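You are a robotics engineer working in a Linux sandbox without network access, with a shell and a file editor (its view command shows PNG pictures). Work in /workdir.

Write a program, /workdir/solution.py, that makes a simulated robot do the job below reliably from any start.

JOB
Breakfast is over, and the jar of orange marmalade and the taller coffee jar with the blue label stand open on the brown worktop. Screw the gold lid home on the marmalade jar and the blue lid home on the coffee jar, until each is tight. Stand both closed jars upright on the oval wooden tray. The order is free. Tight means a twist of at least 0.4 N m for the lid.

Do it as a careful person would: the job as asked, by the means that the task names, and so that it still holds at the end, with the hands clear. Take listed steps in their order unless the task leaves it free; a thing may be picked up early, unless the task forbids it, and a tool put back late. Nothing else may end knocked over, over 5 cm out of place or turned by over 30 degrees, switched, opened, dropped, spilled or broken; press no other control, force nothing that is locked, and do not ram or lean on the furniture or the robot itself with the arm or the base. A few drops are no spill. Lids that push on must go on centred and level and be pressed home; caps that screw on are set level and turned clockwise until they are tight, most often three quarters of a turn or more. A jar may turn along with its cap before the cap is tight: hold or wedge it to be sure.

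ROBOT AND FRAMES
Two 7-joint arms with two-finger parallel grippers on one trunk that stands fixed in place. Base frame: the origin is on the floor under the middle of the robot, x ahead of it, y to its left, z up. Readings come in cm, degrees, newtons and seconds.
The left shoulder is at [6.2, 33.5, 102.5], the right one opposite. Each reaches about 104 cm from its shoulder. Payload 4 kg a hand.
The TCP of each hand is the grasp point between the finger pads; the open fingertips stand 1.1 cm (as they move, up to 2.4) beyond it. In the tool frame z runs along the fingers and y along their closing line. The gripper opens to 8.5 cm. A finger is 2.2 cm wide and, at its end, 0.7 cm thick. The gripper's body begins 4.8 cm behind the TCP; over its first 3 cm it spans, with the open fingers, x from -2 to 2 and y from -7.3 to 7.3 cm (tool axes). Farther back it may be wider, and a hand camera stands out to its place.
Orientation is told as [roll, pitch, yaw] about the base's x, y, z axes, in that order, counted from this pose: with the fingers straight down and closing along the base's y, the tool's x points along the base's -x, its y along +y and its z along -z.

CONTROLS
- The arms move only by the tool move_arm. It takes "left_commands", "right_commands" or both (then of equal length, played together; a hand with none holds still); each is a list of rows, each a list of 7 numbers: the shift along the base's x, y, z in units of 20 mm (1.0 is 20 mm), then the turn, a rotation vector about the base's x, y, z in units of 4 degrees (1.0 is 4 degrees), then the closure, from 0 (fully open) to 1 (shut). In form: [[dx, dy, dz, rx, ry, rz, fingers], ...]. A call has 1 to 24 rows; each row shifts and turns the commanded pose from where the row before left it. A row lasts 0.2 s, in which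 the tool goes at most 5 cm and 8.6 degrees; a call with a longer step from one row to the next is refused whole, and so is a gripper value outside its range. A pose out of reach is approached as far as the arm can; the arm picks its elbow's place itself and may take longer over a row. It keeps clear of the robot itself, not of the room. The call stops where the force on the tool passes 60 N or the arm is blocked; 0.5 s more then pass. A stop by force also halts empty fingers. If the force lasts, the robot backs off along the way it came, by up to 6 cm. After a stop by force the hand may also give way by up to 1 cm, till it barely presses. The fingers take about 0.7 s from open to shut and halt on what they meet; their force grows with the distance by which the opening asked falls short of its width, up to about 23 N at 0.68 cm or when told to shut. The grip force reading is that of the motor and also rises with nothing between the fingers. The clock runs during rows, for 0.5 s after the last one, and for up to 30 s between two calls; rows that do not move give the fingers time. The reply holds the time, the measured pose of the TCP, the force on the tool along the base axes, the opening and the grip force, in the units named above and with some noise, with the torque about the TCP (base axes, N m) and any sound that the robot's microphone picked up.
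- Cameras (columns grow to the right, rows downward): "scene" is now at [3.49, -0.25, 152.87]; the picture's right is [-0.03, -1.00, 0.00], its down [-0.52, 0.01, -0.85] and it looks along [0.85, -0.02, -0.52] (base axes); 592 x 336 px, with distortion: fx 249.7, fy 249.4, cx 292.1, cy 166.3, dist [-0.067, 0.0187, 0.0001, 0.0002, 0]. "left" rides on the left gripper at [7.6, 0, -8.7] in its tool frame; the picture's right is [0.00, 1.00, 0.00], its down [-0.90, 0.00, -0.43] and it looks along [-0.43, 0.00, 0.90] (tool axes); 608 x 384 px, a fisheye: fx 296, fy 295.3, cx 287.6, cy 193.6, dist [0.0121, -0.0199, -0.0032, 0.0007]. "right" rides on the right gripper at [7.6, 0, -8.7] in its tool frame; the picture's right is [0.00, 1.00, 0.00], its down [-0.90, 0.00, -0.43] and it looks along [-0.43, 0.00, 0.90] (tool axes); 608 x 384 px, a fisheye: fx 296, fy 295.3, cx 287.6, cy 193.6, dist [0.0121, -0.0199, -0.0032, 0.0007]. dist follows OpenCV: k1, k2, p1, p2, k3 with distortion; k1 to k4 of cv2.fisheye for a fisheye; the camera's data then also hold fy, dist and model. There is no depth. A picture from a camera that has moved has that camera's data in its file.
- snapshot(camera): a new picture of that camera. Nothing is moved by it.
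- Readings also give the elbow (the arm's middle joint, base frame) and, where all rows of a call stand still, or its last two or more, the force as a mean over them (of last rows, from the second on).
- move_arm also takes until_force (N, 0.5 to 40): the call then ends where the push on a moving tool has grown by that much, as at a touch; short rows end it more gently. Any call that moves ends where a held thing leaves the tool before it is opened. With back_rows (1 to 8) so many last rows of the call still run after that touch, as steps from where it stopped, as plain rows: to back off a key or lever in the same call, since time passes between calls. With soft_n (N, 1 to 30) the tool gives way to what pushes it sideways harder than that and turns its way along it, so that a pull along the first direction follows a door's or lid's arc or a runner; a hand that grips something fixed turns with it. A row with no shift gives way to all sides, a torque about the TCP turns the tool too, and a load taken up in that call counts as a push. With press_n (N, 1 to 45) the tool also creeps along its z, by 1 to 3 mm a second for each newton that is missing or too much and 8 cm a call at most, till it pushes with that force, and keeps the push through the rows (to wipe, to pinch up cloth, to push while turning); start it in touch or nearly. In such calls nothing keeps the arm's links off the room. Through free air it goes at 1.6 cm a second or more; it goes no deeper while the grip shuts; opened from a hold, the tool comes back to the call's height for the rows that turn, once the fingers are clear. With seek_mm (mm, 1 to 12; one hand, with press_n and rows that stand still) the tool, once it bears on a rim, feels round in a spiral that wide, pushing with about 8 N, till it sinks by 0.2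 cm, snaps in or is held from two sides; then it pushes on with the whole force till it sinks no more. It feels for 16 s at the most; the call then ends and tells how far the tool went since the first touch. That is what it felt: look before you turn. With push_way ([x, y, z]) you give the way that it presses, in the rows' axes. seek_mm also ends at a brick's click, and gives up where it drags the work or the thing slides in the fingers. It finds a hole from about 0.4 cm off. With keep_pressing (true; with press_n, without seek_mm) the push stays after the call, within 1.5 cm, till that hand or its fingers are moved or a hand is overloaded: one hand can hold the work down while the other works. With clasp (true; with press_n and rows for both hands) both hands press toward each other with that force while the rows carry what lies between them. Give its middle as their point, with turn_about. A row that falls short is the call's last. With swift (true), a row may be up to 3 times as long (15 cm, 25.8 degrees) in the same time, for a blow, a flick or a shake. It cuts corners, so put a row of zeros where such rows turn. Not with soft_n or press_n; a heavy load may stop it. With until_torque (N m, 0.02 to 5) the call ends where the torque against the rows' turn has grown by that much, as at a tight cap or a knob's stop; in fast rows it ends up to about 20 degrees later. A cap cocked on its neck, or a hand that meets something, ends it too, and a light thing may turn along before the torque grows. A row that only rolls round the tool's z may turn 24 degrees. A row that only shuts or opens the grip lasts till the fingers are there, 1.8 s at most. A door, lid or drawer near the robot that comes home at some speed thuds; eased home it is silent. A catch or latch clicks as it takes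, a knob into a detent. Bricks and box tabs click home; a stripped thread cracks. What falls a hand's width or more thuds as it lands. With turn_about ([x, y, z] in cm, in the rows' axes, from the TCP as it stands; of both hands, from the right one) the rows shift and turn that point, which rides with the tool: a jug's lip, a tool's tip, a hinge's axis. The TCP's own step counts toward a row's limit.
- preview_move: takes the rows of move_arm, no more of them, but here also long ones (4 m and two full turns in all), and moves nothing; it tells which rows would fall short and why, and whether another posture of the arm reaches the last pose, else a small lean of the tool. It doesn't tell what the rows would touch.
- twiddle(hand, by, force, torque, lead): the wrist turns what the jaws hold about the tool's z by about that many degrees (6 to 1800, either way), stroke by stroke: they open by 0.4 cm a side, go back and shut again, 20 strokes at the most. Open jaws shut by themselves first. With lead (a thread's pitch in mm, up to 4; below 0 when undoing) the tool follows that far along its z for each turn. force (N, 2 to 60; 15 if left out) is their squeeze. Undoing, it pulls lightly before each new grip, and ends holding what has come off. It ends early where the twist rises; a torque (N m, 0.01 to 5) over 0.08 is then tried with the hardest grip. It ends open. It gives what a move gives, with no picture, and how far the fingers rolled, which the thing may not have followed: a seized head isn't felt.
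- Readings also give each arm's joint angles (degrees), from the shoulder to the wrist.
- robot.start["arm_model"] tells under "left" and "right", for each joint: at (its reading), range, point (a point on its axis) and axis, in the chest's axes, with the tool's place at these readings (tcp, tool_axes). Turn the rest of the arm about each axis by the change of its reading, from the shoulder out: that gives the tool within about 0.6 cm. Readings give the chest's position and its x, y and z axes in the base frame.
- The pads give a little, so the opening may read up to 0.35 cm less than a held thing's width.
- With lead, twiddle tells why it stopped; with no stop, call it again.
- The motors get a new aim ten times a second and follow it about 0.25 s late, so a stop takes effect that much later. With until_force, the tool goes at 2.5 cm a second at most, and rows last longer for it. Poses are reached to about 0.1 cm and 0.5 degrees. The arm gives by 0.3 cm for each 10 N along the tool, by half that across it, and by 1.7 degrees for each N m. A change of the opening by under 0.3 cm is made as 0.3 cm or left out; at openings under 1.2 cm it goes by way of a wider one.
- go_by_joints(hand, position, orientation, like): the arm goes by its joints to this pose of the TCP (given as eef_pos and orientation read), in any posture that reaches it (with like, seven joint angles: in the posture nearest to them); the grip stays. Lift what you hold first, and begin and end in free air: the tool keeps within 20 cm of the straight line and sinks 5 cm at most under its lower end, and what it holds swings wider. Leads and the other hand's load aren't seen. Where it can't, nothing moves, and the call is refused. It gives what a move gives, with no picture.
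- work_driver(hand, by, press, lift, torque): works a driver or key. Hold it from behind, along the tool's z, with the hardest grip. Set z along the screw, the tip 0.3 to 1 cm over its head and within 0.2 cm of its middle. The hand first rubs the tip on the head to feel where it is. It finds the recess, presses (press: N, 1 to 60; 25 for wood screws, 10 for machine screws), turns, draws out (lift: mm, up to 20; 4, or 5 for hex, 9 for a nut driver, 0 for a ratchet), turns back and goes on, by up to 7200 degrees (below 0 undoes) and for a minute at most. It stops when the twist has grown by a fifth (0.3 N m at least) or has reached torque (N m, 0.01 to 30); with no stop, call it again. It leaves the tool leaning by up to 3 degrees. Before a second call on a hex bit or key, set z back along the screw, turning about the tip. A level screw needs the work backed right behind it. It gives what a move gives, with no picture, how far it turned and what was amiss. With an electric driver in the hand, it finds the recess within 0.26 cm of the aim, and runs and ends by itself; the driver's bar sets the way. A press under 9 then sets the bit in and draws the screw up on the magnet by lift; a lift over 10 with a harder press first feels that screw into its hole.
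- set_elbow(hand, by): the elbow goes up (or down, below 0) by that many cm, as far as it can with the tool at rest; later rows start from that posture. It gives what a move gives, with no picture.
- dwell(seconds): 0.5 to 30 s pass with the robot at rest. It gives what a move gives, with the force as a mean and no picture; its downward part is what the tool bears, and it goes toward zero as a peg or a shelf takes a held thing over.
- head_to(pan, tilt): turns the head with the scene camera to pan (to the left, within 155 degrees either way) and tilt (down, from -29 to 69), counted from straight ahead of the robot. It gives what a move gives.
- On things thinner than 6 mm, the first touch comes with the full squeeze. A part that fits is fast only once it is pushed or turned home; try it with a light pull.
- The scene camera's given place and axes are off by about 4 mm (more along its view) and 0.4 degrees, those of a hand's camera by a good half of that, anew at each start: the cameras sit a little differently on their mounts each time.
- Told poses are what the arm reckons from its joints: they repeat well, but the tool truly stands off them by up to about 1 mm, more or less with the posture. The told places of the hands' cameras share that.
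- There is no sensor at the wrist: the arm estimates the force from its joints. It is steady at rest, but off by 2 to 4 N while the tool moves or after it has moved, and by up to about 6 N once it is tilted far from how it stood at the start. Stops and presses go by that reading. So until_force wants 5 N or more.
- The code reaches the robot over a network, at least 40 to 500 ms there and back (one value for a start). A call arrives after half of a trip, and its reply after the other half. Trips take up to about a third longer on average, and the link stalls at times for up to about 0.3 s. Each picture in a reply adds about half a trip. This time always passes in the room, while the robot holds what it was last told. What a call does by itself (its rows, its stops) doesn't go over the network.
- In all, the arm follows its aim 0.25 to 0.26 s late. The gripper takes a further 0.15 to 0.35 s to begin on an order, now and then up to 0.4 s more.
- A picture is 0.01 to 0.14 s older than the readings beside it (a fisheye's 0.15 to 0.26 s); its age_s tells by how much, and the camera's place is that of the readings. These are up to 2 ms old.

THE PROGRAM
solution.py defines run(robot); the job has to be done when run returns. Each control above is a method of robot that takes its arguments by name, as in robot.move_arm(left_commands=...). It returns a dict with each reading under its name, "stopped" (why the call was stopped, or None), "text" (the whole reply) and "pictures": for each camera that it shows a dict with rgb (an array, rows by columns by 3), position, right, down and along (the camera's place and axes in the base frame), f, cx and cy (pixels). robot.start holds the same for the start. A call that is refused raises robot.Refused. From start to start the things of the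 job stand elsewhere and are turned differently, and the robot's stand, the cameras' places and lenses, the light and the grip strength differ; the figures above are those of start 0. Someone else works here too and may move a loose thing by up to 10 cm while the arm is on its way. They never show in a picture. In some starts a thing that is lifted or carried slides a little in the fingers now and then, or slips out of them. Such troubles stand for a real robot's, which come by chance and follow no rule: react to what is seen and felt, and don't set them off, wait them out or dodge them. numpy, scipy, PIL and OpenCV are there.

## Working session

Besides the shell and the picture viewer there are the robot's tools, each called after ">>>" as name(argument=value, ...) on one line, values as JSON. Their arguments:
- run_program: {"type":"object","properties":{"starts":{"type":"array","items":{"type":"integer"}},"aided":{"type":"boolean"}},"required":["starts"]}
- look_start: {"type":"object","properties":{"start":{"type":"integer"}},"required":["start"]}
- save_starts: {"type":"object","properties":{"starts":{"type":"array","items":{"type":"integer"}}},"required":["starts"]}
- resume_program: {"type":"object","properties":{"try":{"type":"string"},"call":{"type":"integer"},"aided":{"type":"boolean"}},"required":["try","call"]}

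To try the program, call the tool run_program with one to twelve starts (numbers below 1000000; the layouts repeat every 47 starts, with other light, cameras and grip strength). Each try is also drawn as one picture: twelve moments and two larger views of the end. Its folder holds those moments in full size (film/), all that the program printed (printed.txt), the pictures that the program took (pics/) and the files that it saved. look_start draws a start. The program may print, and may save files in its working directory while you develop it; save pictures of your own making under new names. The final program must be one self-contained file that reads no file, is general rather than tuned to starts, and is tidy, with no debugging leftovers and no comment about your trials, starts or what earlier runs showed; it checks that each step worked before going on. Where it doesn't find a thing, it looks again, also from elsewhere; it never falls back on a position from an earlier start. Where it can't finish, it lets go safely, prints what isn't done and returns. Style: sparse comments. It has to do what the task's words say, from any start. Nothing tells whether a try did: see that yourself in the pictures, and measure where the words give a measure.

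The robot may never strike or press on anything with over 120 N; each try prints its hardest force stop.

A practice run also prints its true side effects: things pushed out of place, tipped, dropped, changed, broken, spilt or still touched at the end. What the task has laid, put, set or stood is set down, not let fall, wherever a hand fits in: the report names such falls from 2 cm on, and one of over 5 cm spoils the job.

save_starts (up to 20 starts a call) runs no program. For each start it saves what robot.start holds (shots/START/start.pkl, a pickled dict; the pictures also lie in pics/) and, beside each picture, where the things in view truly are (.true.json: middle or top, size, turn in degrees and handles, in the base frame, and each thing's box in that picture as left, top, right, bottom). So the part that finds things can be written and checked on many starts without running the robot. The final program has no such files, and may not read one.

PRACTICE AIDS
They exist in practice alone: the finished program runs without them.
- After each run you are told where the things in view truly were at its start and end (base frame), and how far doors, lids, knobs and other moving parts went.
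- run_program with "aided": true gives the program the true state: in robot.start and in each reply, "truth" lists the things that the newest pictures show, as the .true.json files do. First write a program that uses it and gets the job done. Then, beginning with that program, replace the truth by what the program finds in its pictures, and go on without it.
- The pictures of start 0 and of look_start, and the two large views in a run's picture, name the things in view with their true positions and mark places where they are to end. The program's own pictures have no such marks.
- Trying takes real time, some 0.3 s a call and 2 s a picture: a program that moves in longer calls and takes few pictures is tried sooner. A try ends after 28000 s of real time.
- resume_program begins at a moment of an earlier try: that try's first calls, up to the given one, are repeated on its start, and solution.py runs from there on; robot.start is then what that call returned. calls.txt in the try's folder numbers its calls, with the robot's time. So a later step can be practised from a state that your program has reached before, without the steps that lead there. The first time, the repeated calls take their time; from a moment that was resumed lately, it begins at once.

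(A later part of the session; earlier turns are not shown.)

View /workdir/dev/m.png

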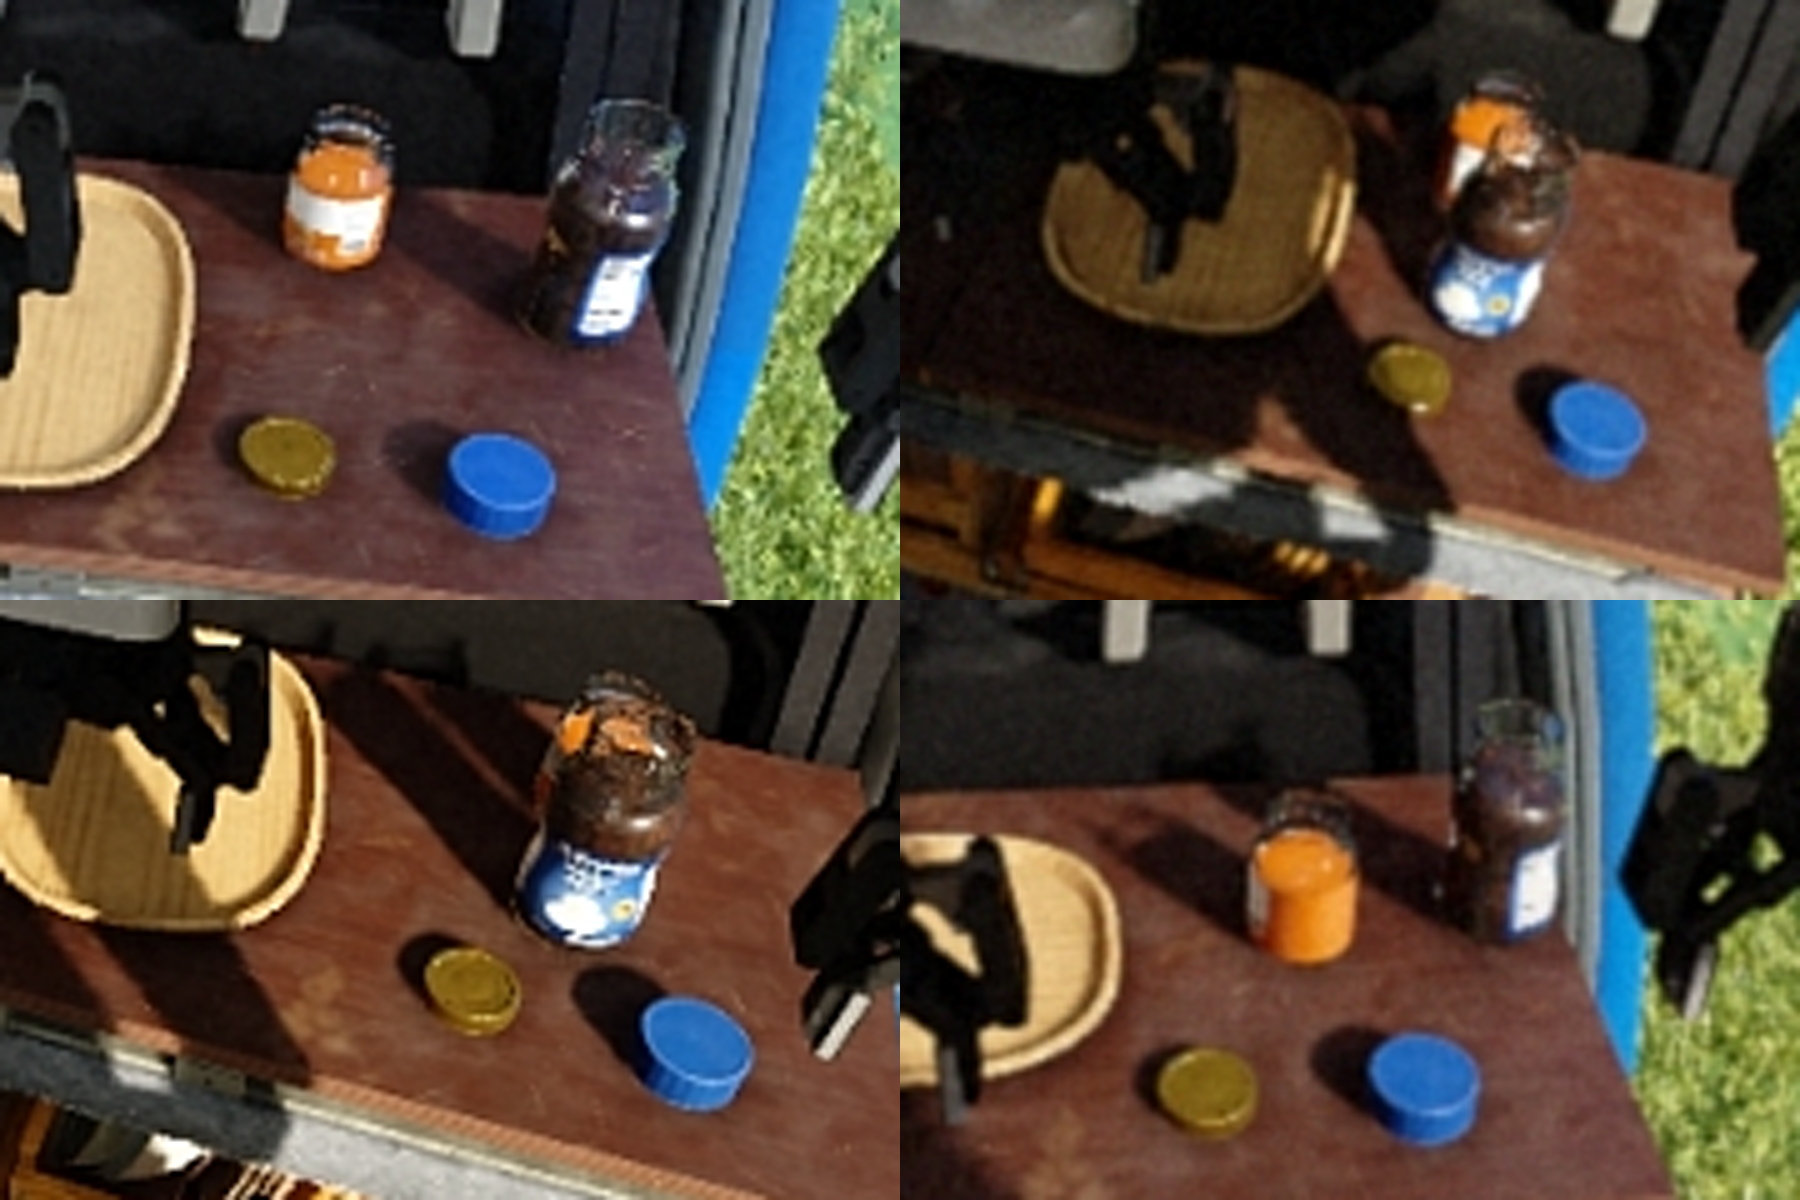

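```bash
cd /workdir; cat > dev/base.py <<'E'
import numpy as np, cv2, pickle
from scipy.spatial.transform import Rotation as Rot
from scipy.optimize import least_squares
R0=np.diag([-1.,1.,-1.])
def rot_of(o): return Rot.from_euler('xyz',o,degrees=True).as_matrix()@R0
def ori_of(R): return Rot.from_matrix(R@R0).as_euler('xyz',degrees=True)
def rv(v): return Rot.from_rotvec(np.radians(v)).as_matrix()
def tool(heading,lean,roll=0.):
    # lean from straight down towards heading; roll 0: camera below/behind, 180: camera above
    return rv([0,0,heading])@rv([0,-lean,0])@R0@rv([0,0,roll])
class Kin:
    def __init__(s,start,hand):
        m=start['arm_model'][hand]
        s.at=np.array(m['at']); s.rng=np.array(m['range']); C=np.array(start['chest axes']).T; c=np.array(start['chest position'])
        s.pt=np.array(m['point'])@C.T+c; ax=np.array(m['axis'])@C.T; s.ax=ax/np.linalg.norm(ax,axis=1)[:,None]
        s.tcp=C@np.array(m['tcp'])+c; s.R=C@np.array(m['tool_axes']).T
    def fk(s,q,full=False):
        R=np.eye(3); t=np.zeros(3); P=[];A=[]
        Rs=Rot.from_rotvec(s.ax*np.radians(q-s.at)[:,None]).as_matrix()
        for i in range(7):
            P.append(R@s.pt[i]+t);A.append(R@s.ax[i])
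            t=t+R@(s.pt[i]-Rs[i]@s.pt[i]); R=R@Rs[i]
        if full: return R@s.tcp+t,R@s.R,np.array(P),np.array(A)
        return R@s.tcp+t,R@s.R
    def ik(s,p,R,q0,w=0.02):
        def f(q):
            a,B=s.fk(q)
            return np.r_[a-p,Rot.from_matrix(B@R.T).as_rotvec()*30,w*np.radians(q-q0)]
        r=least_squares(f,np.clip(q0,s.rng[:,0]+3.1,s.rng[:,1]-3.1),bounds=(s.rng[:,0]+3,s.rng[:,1]-3))
        return r.x,np.linalg.norm(r.fun[:6])
class Bot:
    def __init__(s,robot):
        s.r=robot; s.s=robot.start; s.grip={h:1-s.s[h+'_grip_width']/8.5 if s.s[h+'_grip_width']<8.4 else 0. for h in('left','right')}
        for h in s.grip:
            if s.s[h+'_grip_force']>5: s.grip[h]=1.
        s.n=0
    def call(s,name,**k):
        o=getattr(s.r,name)(**k)
        if 'left_eef_pos' in o: s.s=o
        return o
    def pose(s,h): return np.array(s.s[h+'_eef_pos']),rot_of(s.s[h+'_orientation'])
    def show(s,h,tag=''):
        o=s.s; print(tag,h,'t',o['time'],'p',o[h+'_eef_pos'],'o',o[h+'_orientation'],'F',o[h+'_contact_force'],'T',o[h+'_torque'],'w',o[h+'_grip_width'],o[h+'_grip_force'],'q',o[h+'_joint angles'],'stop',o['stopped'])
    def move(s,h,p=None,R=None,g=None,step=3.,turn=7.,hold=0,**k):
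        p0,Ra=s.pose(h)
        p=p0 if p is None else np.array(p,float); R=Ra if R is None else R
        if g is not None: s.grip[h]=g
        d=p-p0; w=np.degrees(Rot.from_matrix(R@Ra.T).as_rotvec())
        n=max(1,int(np.ceil(max(np.linalg.norm(d)/step,np.linalg.norm(w)/turn))))
        rows=[[*(d/n/2),*(w/n/4),s.grip[h]]]*n+[[0,0,0,0,0,0,s.grip[h]]]*hold
        for i in range(0,len(rows),24):
            o=s.call('move_arm',**{h+'_commands':[list(map(float,r)) for r in rows[i:i+24]]},**k)
            if o['stopped']: break
        return o
    def snap(s,c,tag=None):
        o=s.call('snapshot',camera=c)
        pic=o['pictures'][c]
        s.n+=1
        pickle.dump({'pic':pic,'truth':o.get('truth'),'state':{k:v for k,v in s.s.items() if k not in('pictures','text')}},open(f'v_{s.n:02d}_{tag or c}.pkl','wb'))
        return pic
E
cat > dev/e1.py <<'E'
def run(robot):
    b=Bot(robot)
    print(robot.start['truth'])
    o=b.move('left',[35,42,115]); print(o['text']); print(o.keys(), o['pictures'].keys())
    o=b.move('right',[35,-36,118]); b.show('right')
    o=b.call('head_to',pan=-3,tilt=40); print(o['text'],o['pictures'].keys())
    b.snap('scene')
    b.move('right',[55,-18,115],tool(0,15)); b.show('right'); b.snap('right')
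    b.move('right',[68,-22,112],tool(0,20)); b.show('right'); b.snap('right')
    o=b.call('preview_move',right_commands=[[5,0,0,0,0,0,0]]); print(o)
    b.move('right',[55,-18,115],tool(0,15))
    b.move('right',R=tool(0,15,90),turn=20); b.move('right',R=tool(0,15,180),turn=20); b.show('right')
    b.move('right',[72,-18,115],tool(0,45,180)); b.show('right'); b.snap('right')
    b.move('right',[84,-24,110],tool(0,50,180)); b.show('right'); b.snap('right')
    b.move('right',[70,-26,98],tool(0,70,180)); b.show('right'); b.snap('right')
    b.snap('scene')
    b.move('left',[55,-5,98+15],tool(-45,20)); b.show('left');b.snap('left')
    for pan,tilt in((-60,10),(0,-15),(60,10),(-120,10),(120,10)):
        b.call('head_to',pan=pan,tilt=tilt); b.snap('scene')
E
cat dev/base.py dev/e1.py > solution.py
```

```text
(no output)
```

>>> run_program(starts=[1], aided=true)

```text
start 1: the program ran to its end; ended at 49 s after 31 calls; force stops 0; side effects: none; picture: runs/004_start1/film.png
truly, at the start (base frame, cm): orange marmalade jar middle [91.9, -9.0, 89.9], turned -147.0 degrees; oval wooden tray middle [79.0, 13.0, 85.6], turned -90.0 degrees; coffee jar middle [85.6, -26.1, 92.9], turned 21.0 degrees; lid middle [67.0, -19.0, 86.1], turned -90.0 degrees
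truly, at the end (base frame, cm): orange marmalade jar middle [91.9, -9.0, 89.9], turned -147.0 degrees; oval wooden tray middle [79.0, 13.0, 85.6], turned -90.0 degrees; coffee jar middle [85.6, -26.1, 92.9], turned 21.0 degrees; lid middle [67.0, -19.0, 86.1], turned -90.0 degrees; lid middle [68.0, -6.0, 85.5], turned -90.0 degrees; sliding worktop middle [79.7, -1.0, 83.7], slid to 0.0 (shut 0.0, open 30.5); rosette sticker middle [103.9, -9.4, 112.0], turned -90.0 degrees; passenger headrest middle [109.7, -10.3, 110.0], slid to -0.0 (shut 0.0, open 6.0)
truly, parts that move: sliding worktop slides from 0 (shut) to 305 (open) mm: 0 at the start, 0 to 0 on the way, 0 at the end; passenger headrest slides from 0 (shut) to 60 (open) mm: -0 at the start, -0 to -0 on the way, -0 at the end
p_width: 8.52
right_grip_force: 0.0
right_joint angles: [62.1, -5.2, 56.7, 85.5, 5.8, 98.1, 175.1]
right_elbow: [5.2, -36.32, 144.4]
the right upper arm leant on something, up to 25 N
chest position: [-0.01, 0.02, 102.49]
chest axes: [[1.0, 0.0, 0.0002], [0.0, 1.0, -0.0003], [-0.0002, 0.0003, 1.0]]
head pan, tilt: [-3.0, 39.9]
hardest press of base, trunk or arm so far: 53 N
stops so far: 1 dict_keys([])
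 right t 12.4 p [41.23, -29.4, 117.07] o [-2.4, -4.0, -1.1] F [1.4, 0.7, -0.4] T [0.0, 0.25, -0.05] w 8.52 0.0 q [116.5, -5.5, 103.3, 82.4, 8.7, 92.9, 166.6] stop stopped in row 4 (right hand): the arm was blocked (upper arm on something outside); the commanded pose is now the measured one
 right t 14.0 p [42.28, -29.16, 117.23] o [-3.7, -5.2, -1.3] F [0.4, 0.5, 0.1] T [-0.05, 0.03, -0.23] w 8.52 0.0 q [120.9, -7.7, 103.6, 81.5, 12.6, 92.7, 162.7] stop stopped in row 2 (right hand): the arm was blocked (upper arm on something outside); the commanded pose is now the measured one
{'stopped': None, 'text': 'every row is in reach', 'every row is in reach': '', 'truth': [{'name': 'orange marmalade jar', 'centre': [91.9, -9.0, 89.9], 'size': [7.2, 7.2, 10.3], 'yaw': -147.0, 'tilt': 0, 'foot_top_z': [84.8, 95.1]}, {'name': 'oval wooden tray', 'centre': [79.0, 13.0, 85.6], 'size': [24.4, 33.6, 1.7], 'yaw': -90.0, 'tilt': 0, 'foot_top_z': [84.8, 86.5]}, {'name': 'coffee jar', 'centre': [85.6, -26.1, 92.9], 'size': [8.0, 8.0, 16.3], 'yaw': 21.0, 'tilt': 0, 'foot_top_z': [84.8, 101.1]}, {'name': 'lid', 'centre': [67.0, -19.0, 86.1], 'size': [6.6, 6.5, 2.6], 'yaw': -90.0, 'tilt': 0, 'foot_top_z': [84.8, 87.4]}], 'pictures': {}}
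 right t 20.4 p [42.96, -28.25, 117.53] o [-0.3, 15.2, 179.8] F [1.3, 0.6, -0.6] T [-0.22, 0.19, -0.21] w 8.52 0.1 q [81.4, 32.7, 124.6, 89.0, -37.6, 96.7, 35.9] stop None
 right t 23.4 p [71.96, -18.01, 114.9] o [0.8, 44.6, -179.0] F [0.8, 0.7, -0.2] T [-0.11, 0.01, -0.29] w 8.52 0.1 q [61.5, 49.7, 100.1, 78.3, -70.7, 64.9, 28.3] stop None
 right t 25.6 p [84.06, -24.04, 110.08] o [-0.4, 50.1, 179.5] F [0.8, -0.2, -0.2] T [-0.25, 0.01, -0.07] w 8.52 0.0 q [42.9, 56.7, 88.2, 68.9, -83.9, 56.3, 33.8] stop None
 right t 28.4 p [69.91, -25.98, 97.98] o [0.3, 70.3, -179.8] F [2.1, 0.0, 0.4] T [-0.16, 0.2, -0.08] w 8.52 0.1 q [60.5, 70.6, 88.0, 125.3, -149.4, 60.4, 93.8] stop None
 left t 33.5 p [53.1, -0.23, 113.3] o [-0.9, -18.5, -40.0] F [-0.4, 0.6, 0.5] T [-0.12, -0.03, -0.02] w 8.52 0.1 q [175.0, -44.0, 90.7, 65.9, 54.0, 89.7, 153.9] stop None
```

```bash
cd /workdir; ls runs/004_start1 runs/004_start1/pics; cat runs/004_start1/calls.txt | head -40; head -c 3500 runs/004_start1/printed.txt | tail -c 2900
```

```text
runs/004_start1:
calls.txt
film
film.png
pics
printed.txt
solution.py
v_01_scene.pkl
v_02_right.pkl
v_03_right.pkl
v_04_right.pkl
v_05_right.pkl
v_06_right.pkl
v_07_scene.pkl
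v_08_left.pkl
v_09_scene.pkl
v_10_scene.pkl
v_11_scene.pkl
v_12_scene.pkl
v_13_scene.pkl

runs/004_start1/pics:
000_left.json
000_left.png
000_right.json
000_right.png
000_scene.json
000_scene.png
005_scene.json
005_scene.png
007_right.json
007_right.png
009_right.json
009_right.png
017_right.json
017_right.png
020_right.json
020_right.png
022_right.json
022_right.png
023_scene.json
023_scene.png
025_left.json
025_left.png
028_scene.json
028_scene.png
030_scene.json
030_scene.png
032_scene.json
032_scene.png
034_scene.json
034_scene.png
036_scene.json
036_scene.png
1 3.5 s move_arm
2 7.4 s move_arm
3 8.8 s head_to
4 9.1 s snapshot
5 12.4 s move_arm
6 12.7 s snapshot
7 14.0 s move_arm
8 14.2 s snapshot
9 14.6 s preview_move
10 16.6 s move_arm
11 18.4 s move_arm
12 20.4 s move_arm
13 23.4 s move_arm
14 23.6 s snapshot
15 25.6 s move_arm
16 25.9 s snapshot
17 28.4 s move_arm
18 28.6 s snapshot
19 29.0 s snapshot
20 33.5 s move_arm
21 33.8 s snapshot
22 35.8 s head_to
23 36.1 s snapshot
24 38.2 s head_to
25 38.5 s snapshot
26 40.6 s head_to
27 40.8 s snapshot
28 44.3 s head_to
29 44.6 s snapshot
30 48.8 s head_to
31 49.0 s snapshot
entation: [-0.2, 0.1, -0.1]
left_contact_force: [-0.5, 1.5, -0.4]
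left_torque: [-0.26, -0.15, 0.02]
left_grip_width: 8.52
left_grip_force: 0.0
left_joint angles: [75.8, -17.9, 70.5, 90.5, 16.7, 95.4, 175.5]
left_elbow: [3.89, 45.2, 142.7]
right_eef_pos: [38.15, -25.66, 117.48]
right_orientation: [0.0, 0.0, 0.1]
right_contact_force: [0.2, 1.2, 0.7]
right_torque: [-0.24, -0.15, -0.05]
right_grip_width: 8.52
right_grip_force: 0.0
right_joint angles: [3.8, 2.8, -9.5, 80.1, 0.5, 97.2, 166.8]
right_elbow: [8.01, -33.38, 144.49]
left joints allow a turn about the tool's z of: [40.0, -360.0]
chest position: [0.0, -0.0, 102.48]
chest axes: [[1.0, 0.0, 0.0], [0.0, 1.0, 0.0001], [0.0, -0.0001, 1.0]]
head pan, tilt: [8.9, 45.2]
dict_keys(['stopped', 'text', 'time', 'left_eef_pos', 'left_orientation', 'left_contact_force', 'left_torque', 'left_grip_width', 'left_grip_force', 'left_joint angles', 'left_elbow', 'right_eef_pos', 'right_orientation', 'right_contact_force', 'right_torque', 'right_grip_width', 'right_grip_force', 'right_joint angles', 'right_elbow', "left joints allow a turn about the tool's z of", 'chest position', 'chest axes', 'head pan, tilt', 'truth', 'pictures']) dict_keys([])
 right t 7.4 p [35.67, -33.65, 117.63] o [-1.3, 0.6, -0.2] F [1.8, 1.3, 1.3] T [-0.33, 0.37, 0.08] w 8.52 0.1 q [62.1, -5.4, 56.7, 85.5, 5.7, 98.2, 175.1] stop stopped in row 4 (right hand): the arm was blocked (upper arm on something outside); the commanded pose is now the measured one
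time: 8.8
left_eef_pos: [34.96, 41.97, 114.89]
left_orientation: [0.0, 0.0, 0.0]
left_contact_force: [-0.6, 1.8, -1.0]
left_torque: [-0.23, -0.03, 0.07]
left_grip_width: 8.52
left_grip_force: 0.1
left_joint angles: [75.6, -17.8, 70.3, 90.6, 16.8, 95.4, 175.4]
left_elbow: [3.89, 45.1, 142.7]
right_eef_pos: [35.78, -33.7, 117.55]
right_orientation: [-1.4, 0.7, -0.2]
right_contact_force: [0.5, 0.6, 0.1]
right_torque: [-0.27, 0.23, 0.01]
right_grip_width: 8.52
right_grip_force: 0.0
right_joint angles: [62.1, -5.2, 56.7, 85.5, 5.8, 98.1, 175.1]
right_elbow: [5.2, -36.32, 144.4]
the right upper arm leant on something, up to 25 N
chest position: [-0.01, 0.02, 102.49]
chest axes: [[1.0, 0.0, 0.0002], [0.0, 1.0, -0.0003], [-0.0002, 0.0003, 1.0]]
head pan, tilt: [-3.0, 39.9]
hardest press of base, trunk or arm so far: 53 N
stops so far: 1 dict_keys([])
 right t 12.4 p [41.23, -29.4, 117.07] o [-2.4, -4.0, -1.1] F [1.4, 0.7, -0.4] T [0.0, 0.25, -0.05] w 8.52 0.0 q [116.5, -5.5, 103.3, 82.4, 8.7, 92.9, 166.6] stop stopped in row 4 (right hand): the arm was blocked (upper arm on something outside); the commanded pose is now the measured one
 right t 14.0 p [42.28, -29.16, 117.23] o [-3.7, -5.2, -1.3] F [0.4, 0.5, 0.1] T [-0.05, 0.03, -0.23] w 8.52 0.0 q [120.9, -7.7, 103.6, 81.5, 12.6, 92.7, 162.7] stop stopped in row 2 (right hand): the arm was blocked (upper arm on something outside); the commanded p
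```

View /workdir/runs/004_start1/film.png

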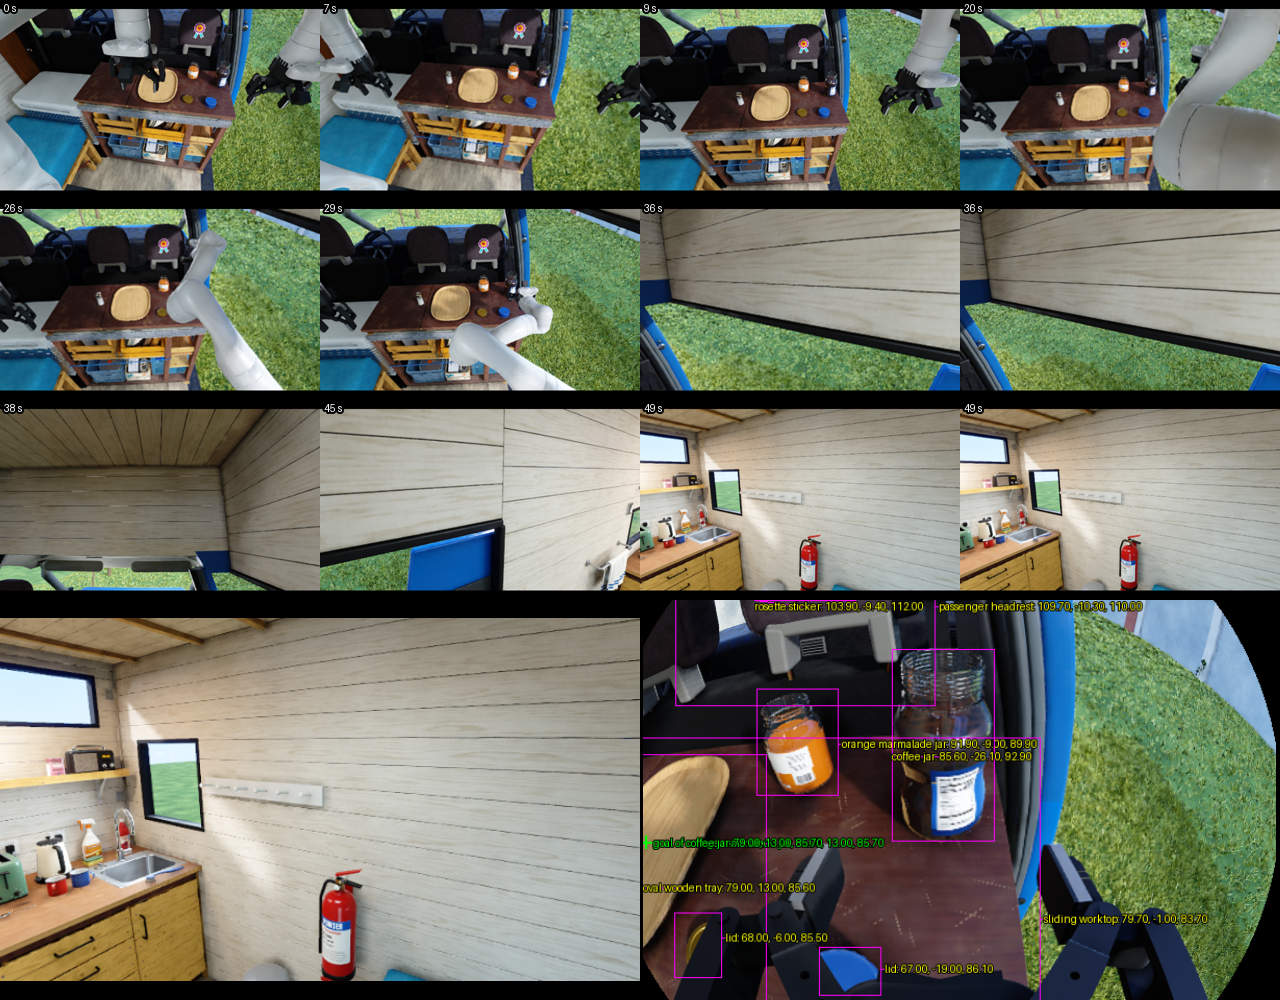

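```bash
cd /workdir/runs/004_start1; python3 - <<'E'
import pickle,cv2,numpy as np
L=lambda n: pickle.load(open(n,'rb'))['pic']['rgb']
ims=[L('v_04_right.pkl'),L('v_05_right.pkl'),L('v_06_right.pkl'),L('v_08_left.pkl')]
ims=[cv2.resize(i,None,fx=1.5,fy=1.5,interpolation=cv2.INTER_CUBIC) for i in ims]
m=np.vstack([np.hstack(ims[:2]),np.hstack(ims[2:])])
cv2.imwrite('/workdir/dev/m.png',m[...,::-1])
E
```

```text
(no output)
```

View /workdir/dev/m.png

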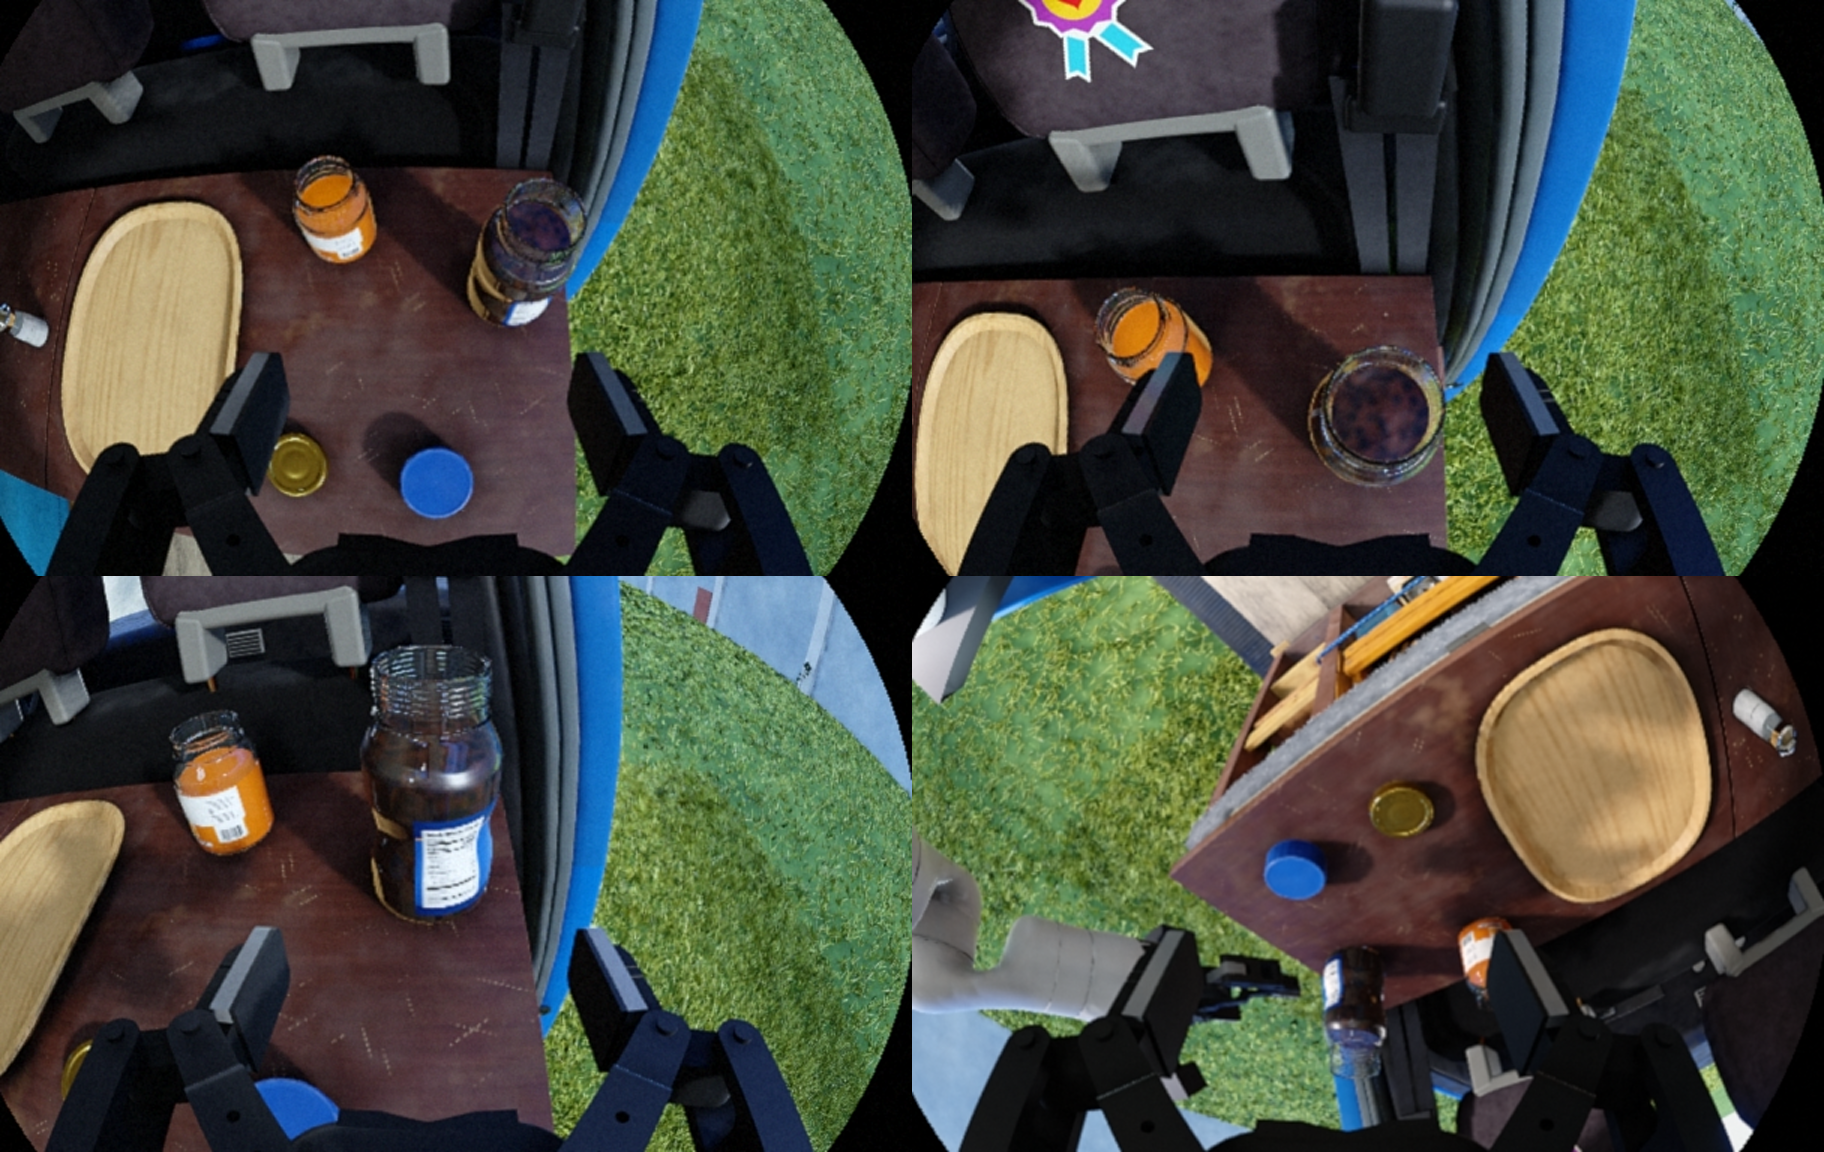

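```bash
cd /workdir; cat > dev/cam.py <<'E'
import numpy as np, cv2, pickle
def project(pic,P):
    d=np.asarray(P,float)-pic['position']
    x,y,z=d@pic['right'],d@pic['down'],d@pic['along']
    k=pic['dist']
    if pic['model']=='fisheye':
        r=np.hypot(x,y)+1e-9; t=np.arctan2(r,z); t2=t*t
        s=t*(1+t2*(k[0]+t2*(k[1]+t2*(k[2]+t2*k[3]))))/r
        u,v=x*s,y*s
    else:
        z=np.maximum(z,1e-3); a,b=x/z,y/z; r2=a*a+b*b; s=1+r2*(k[0]+r2*(k[1]+r2*k[4]))
        u=a*s+2*k[2]*a*b+k[3]*(r2+2*a*a); v=b*s+k[2]*(r2+2*b*b)+2*k[3]*a*b
    return np.stack([pic['cx']+pic['f']*u,pic['cy']+pic['fy']*v],-1)
def rays(pic,uv):
    K=np.array([[pic['f'],0,pic['cx']],[0,pic['fy'],pic['cy']],[0,0,1]])
    uv=np.asarray(uv,float).reshape(-1,1,2)
    und=cv2.fisheye.undistortPoints if pic['model']=='fisheye' else cv2.undistortPoints
    n=und(uv,K,np.array(pic['dist'],float)).reshape(-1,2)
    d=n[:,:1]*pic['right']+n[:,1:]*pic['down']+pic['along']
    return d/np.linalg.norm(d,axis=1)[:,None]
def on_plane(pic,uv,z):
    d=rays(pic,uv); return pic['position']+d*((z-pic['position'][2])/d[:,2])[:,None]
def tri(obs):
    A=np.zeros((3,3));b=np.zeros(3)
    for pic,uv in obs:
        d=rays(pic,uv)[0]; M=np.eye(3)-np.outer(d,d); A+=M; b+=M@pic['position']
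    return np.linalg.solve(A,b)
def load(n): return pickle.load(open(n,'rb'))['pic']
def ortho(pic,x0,x1,y0,y1,z,res):
    X,Y=np.meshgrid(np.arange(x1,x0,-res),np.arange(y1,y0,-res),indexing='ij')
    uv=project(pic,np.stack([X,Y,np.full_like(X,z)],-1)).astype(np.float32)
    return cv2.remap(pic['rgb'],uv[...,0],uv[...,1],cv2.INTER_LINEAR)
E
cd runs/004_start1; PYTHONPATH=/workdir/dev python3 - <<'E'
from cam import *
np.set_printoptions(precision=1,suppress=True)
a,b,c,d=[load(n) for n in('v_04_right.pkl','v_05_right.pkl','v_06_right.pkl','v_08_left.pkl')]
A=lambda u,v:(a,(u/1.5,v/1.5)); B=lambda u,v:(b,((u-912)/1.5,v/1.5)); C=lambda u,v:(c,(u/1.5,(v-576)/1.5)); D=lambda u,v:(d,((u-912)/1.5,(v-576)/1.5))
for o in (A(552,172),B(1431,277),A(575,550),D(1172,872),D(1500,600),A(95,187),A(100,185)): print(on_plane(*o,84.8))
print('headrest leg',tri([A(275,88),B(1095,190),C(205,683)]),tri([A(435,83),B(1268,180),C(350,665)]))
print('belt',tri([A(512,45),B(1345,130)]),tri([A(572,45),B(1440,130)]))
# side profile of jars
for name,pic,cen in(('c',c,(85.6,-26.1)),('m',c,(91.9,-9.0))):
    v=np.array(cen)-pic['position'][:2]; v/=np.linalg.norm(v); n=np.array([v[1],-v[0],0])
    Z,U=np.meshgrid(np.arange(104,81,-.025),np.arange(-6,6,.025),indexing='ij')
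    P=np.array([*cen,0])+U[...,None]*n+Z[...,None]*np.array([0,0,1])
    uv=project(pic,P).astype(np.float32); im=cv2.remap(pic['rgb'],uv[...,0],uv[...,1],cv2.INTER_CUBIC)
    im=(255*(im/255.)**.7).astype(np.uint8)
    for z in range(0,18): 
        y=int((104-84.8-z)/.025); cv2.line(im,(0,y),(25,y),(255,255,0)); cv2.putText(im,str(z),(28,y+4),0,.4,(255,255,0))
    for u in range(-5,6):
        x=int((u+6)/.025); im[::8,x]=(0,255,0)
    cv2.imwrite(f'/tmp/{name}.png',im[...,::-1])
cv2.imwrite('/workdir/dev/m.png',np.hstack([cv2.imread('/tmp/c.png'),cv2.imread('/tmp/m.png')]))
for n in('v_09_scene.pkl','v_12_scene.pkl','v_10_scene.pkl'):
    p=load(n); print(p['position'])
p=load('v_09_scene.pkl'); 
for uv in((60*1.0,168),(560,270),(300,218)):
    r=rays(p,uv)[0]; print(p['position']+r*(-41-p['position'][1])/r[1])
E
```

```text
Traceback (most recent call last):
  File "<stdin>", line 1, in <module>
  File "/workdir/dev/cam.py", line 1, in <module>
    import numpy as np, cv2, pickle
ModuleNotFoundError: No module named 'cv2'
```

View /workdir/dev/m.png

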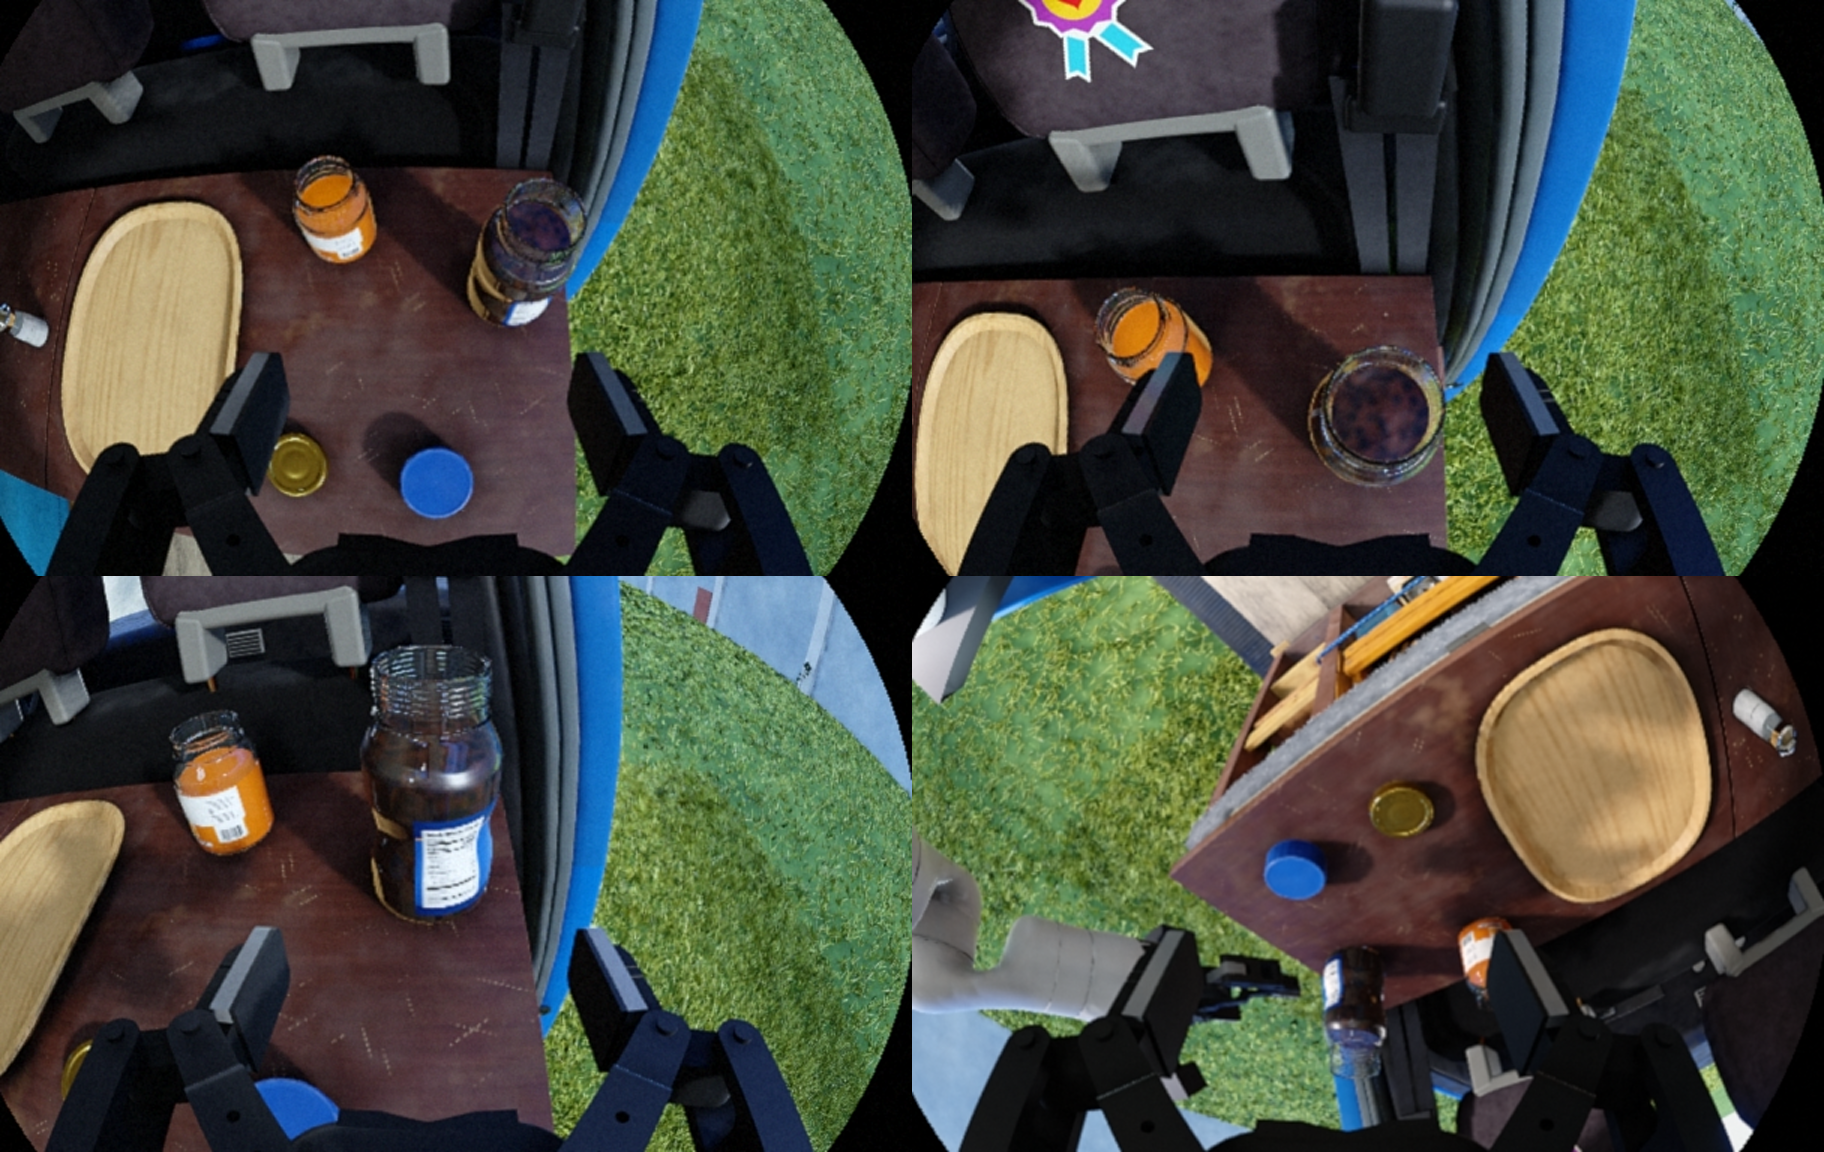

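```bash
cd /workdir/runs/004_start1; python3 - <<'E'
import sys; sys.path.insert(0,'/workdir/dev')
from cam import *
np.set_printoptions(precision=1,suppress=True)
a,b,c,d=[load(n) for n in('v_04_right.pkl','v_05_right.pkl','v_06_right.pkl','v_08_left.pkl')]
A=lambda u,v:(a,(u/1.5,v/1.5)); B=lambda u,v:(b,((u-912)/1.5,v/1.5)); C=lambda u,v:(c,(u/1.5,(v-576)/1.5)); D=lambda u,v:(d,((u-912)/1.5,(v-576)/1.5))
for o in (A(552,172),B(1431,277),A(575,550),D(1172,872),D(1500,600),A(95,187),A(100,185)): print(on_plane(*o,84.8))
print('headrest leg',tri([A(275,88),B(1095,190),C(205,683)]),tri([A(435,83),B(1268,180),C(350,665)]))
print('belt',tri([A(512,45),B(1345,130)]),tri([A(572,45),B(1440,130)]))
for name,pic,cen in(('c',c,(85.6,-26.1)),('m',c,(91.9,-9.0))):
    v=np.array(cen)-pic['position'][:2]; v/=np.linalg.norm(v); n=np.array([v[1],-v[0],0])
    Z,U=np.meshgrid(np.arange(104,81,-.03),np.arange(-6,6,.03),indexing='ij')
    P=np.array([*cen,0])+U[...,None]*n+Z[...,None]*np.array([0,0,1])
    uv=project(pic,P).astype(np.float32); im=cv2.remap(pic['rgb'],uv[...,0],uv[...,1],cv2.INTER_CUBIC)
    im=(255*(im/255.)**.7).astype(np.uint8)
    for z in range(0,18): 
        y=int((104-84.8-z)/.03); cv2.line(im,(0,y),(25,y),(255,255,0)); cv2.putText(im,str(z),(28,y+4),0,.4,(255,255,0))
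    for u in range(-5,6):
        x=int((u+6)/.03); im[::8,x]=(0,255,0)
    cv2.imwrite(f'/tmp/{name}.png',im[...,::-1])
cv2.imwrite('/workdir/dev/m.png',np.hstack([cv2.imread('/tmp/c.png'),cv2.imread('/tmp/m.png')]))
p=load('v_09_scene.pkl'); 
for uv in((60*1.0,168),(560,270),(300,218)):
    r=rays(p,uv)[0]; print(p['position']+r*(-41-p['position'][1])/r[1])
E
```

```text
[[100.3 -31.8  84.8]]
[[100.3 -31.9  84.8]]
[[ 59.7 -31.8  84.8]]
[[ 58.7 -31.5  84.8]]
[[56.8 11.7 84.8]]
[[100.6  29.5  84.8]]
[[100.8  28.6  84.8]]
headrest leg [105.4  -1.5  93.5] [104.3 -18.1  94.3]
belt [100.2 -24.1 103.4] [100.8 -29.4 103.3]
[ 93.  -41.  142.6]
[-11.  -41.  142.4]
[ 16.8 -41.  142.6]
```

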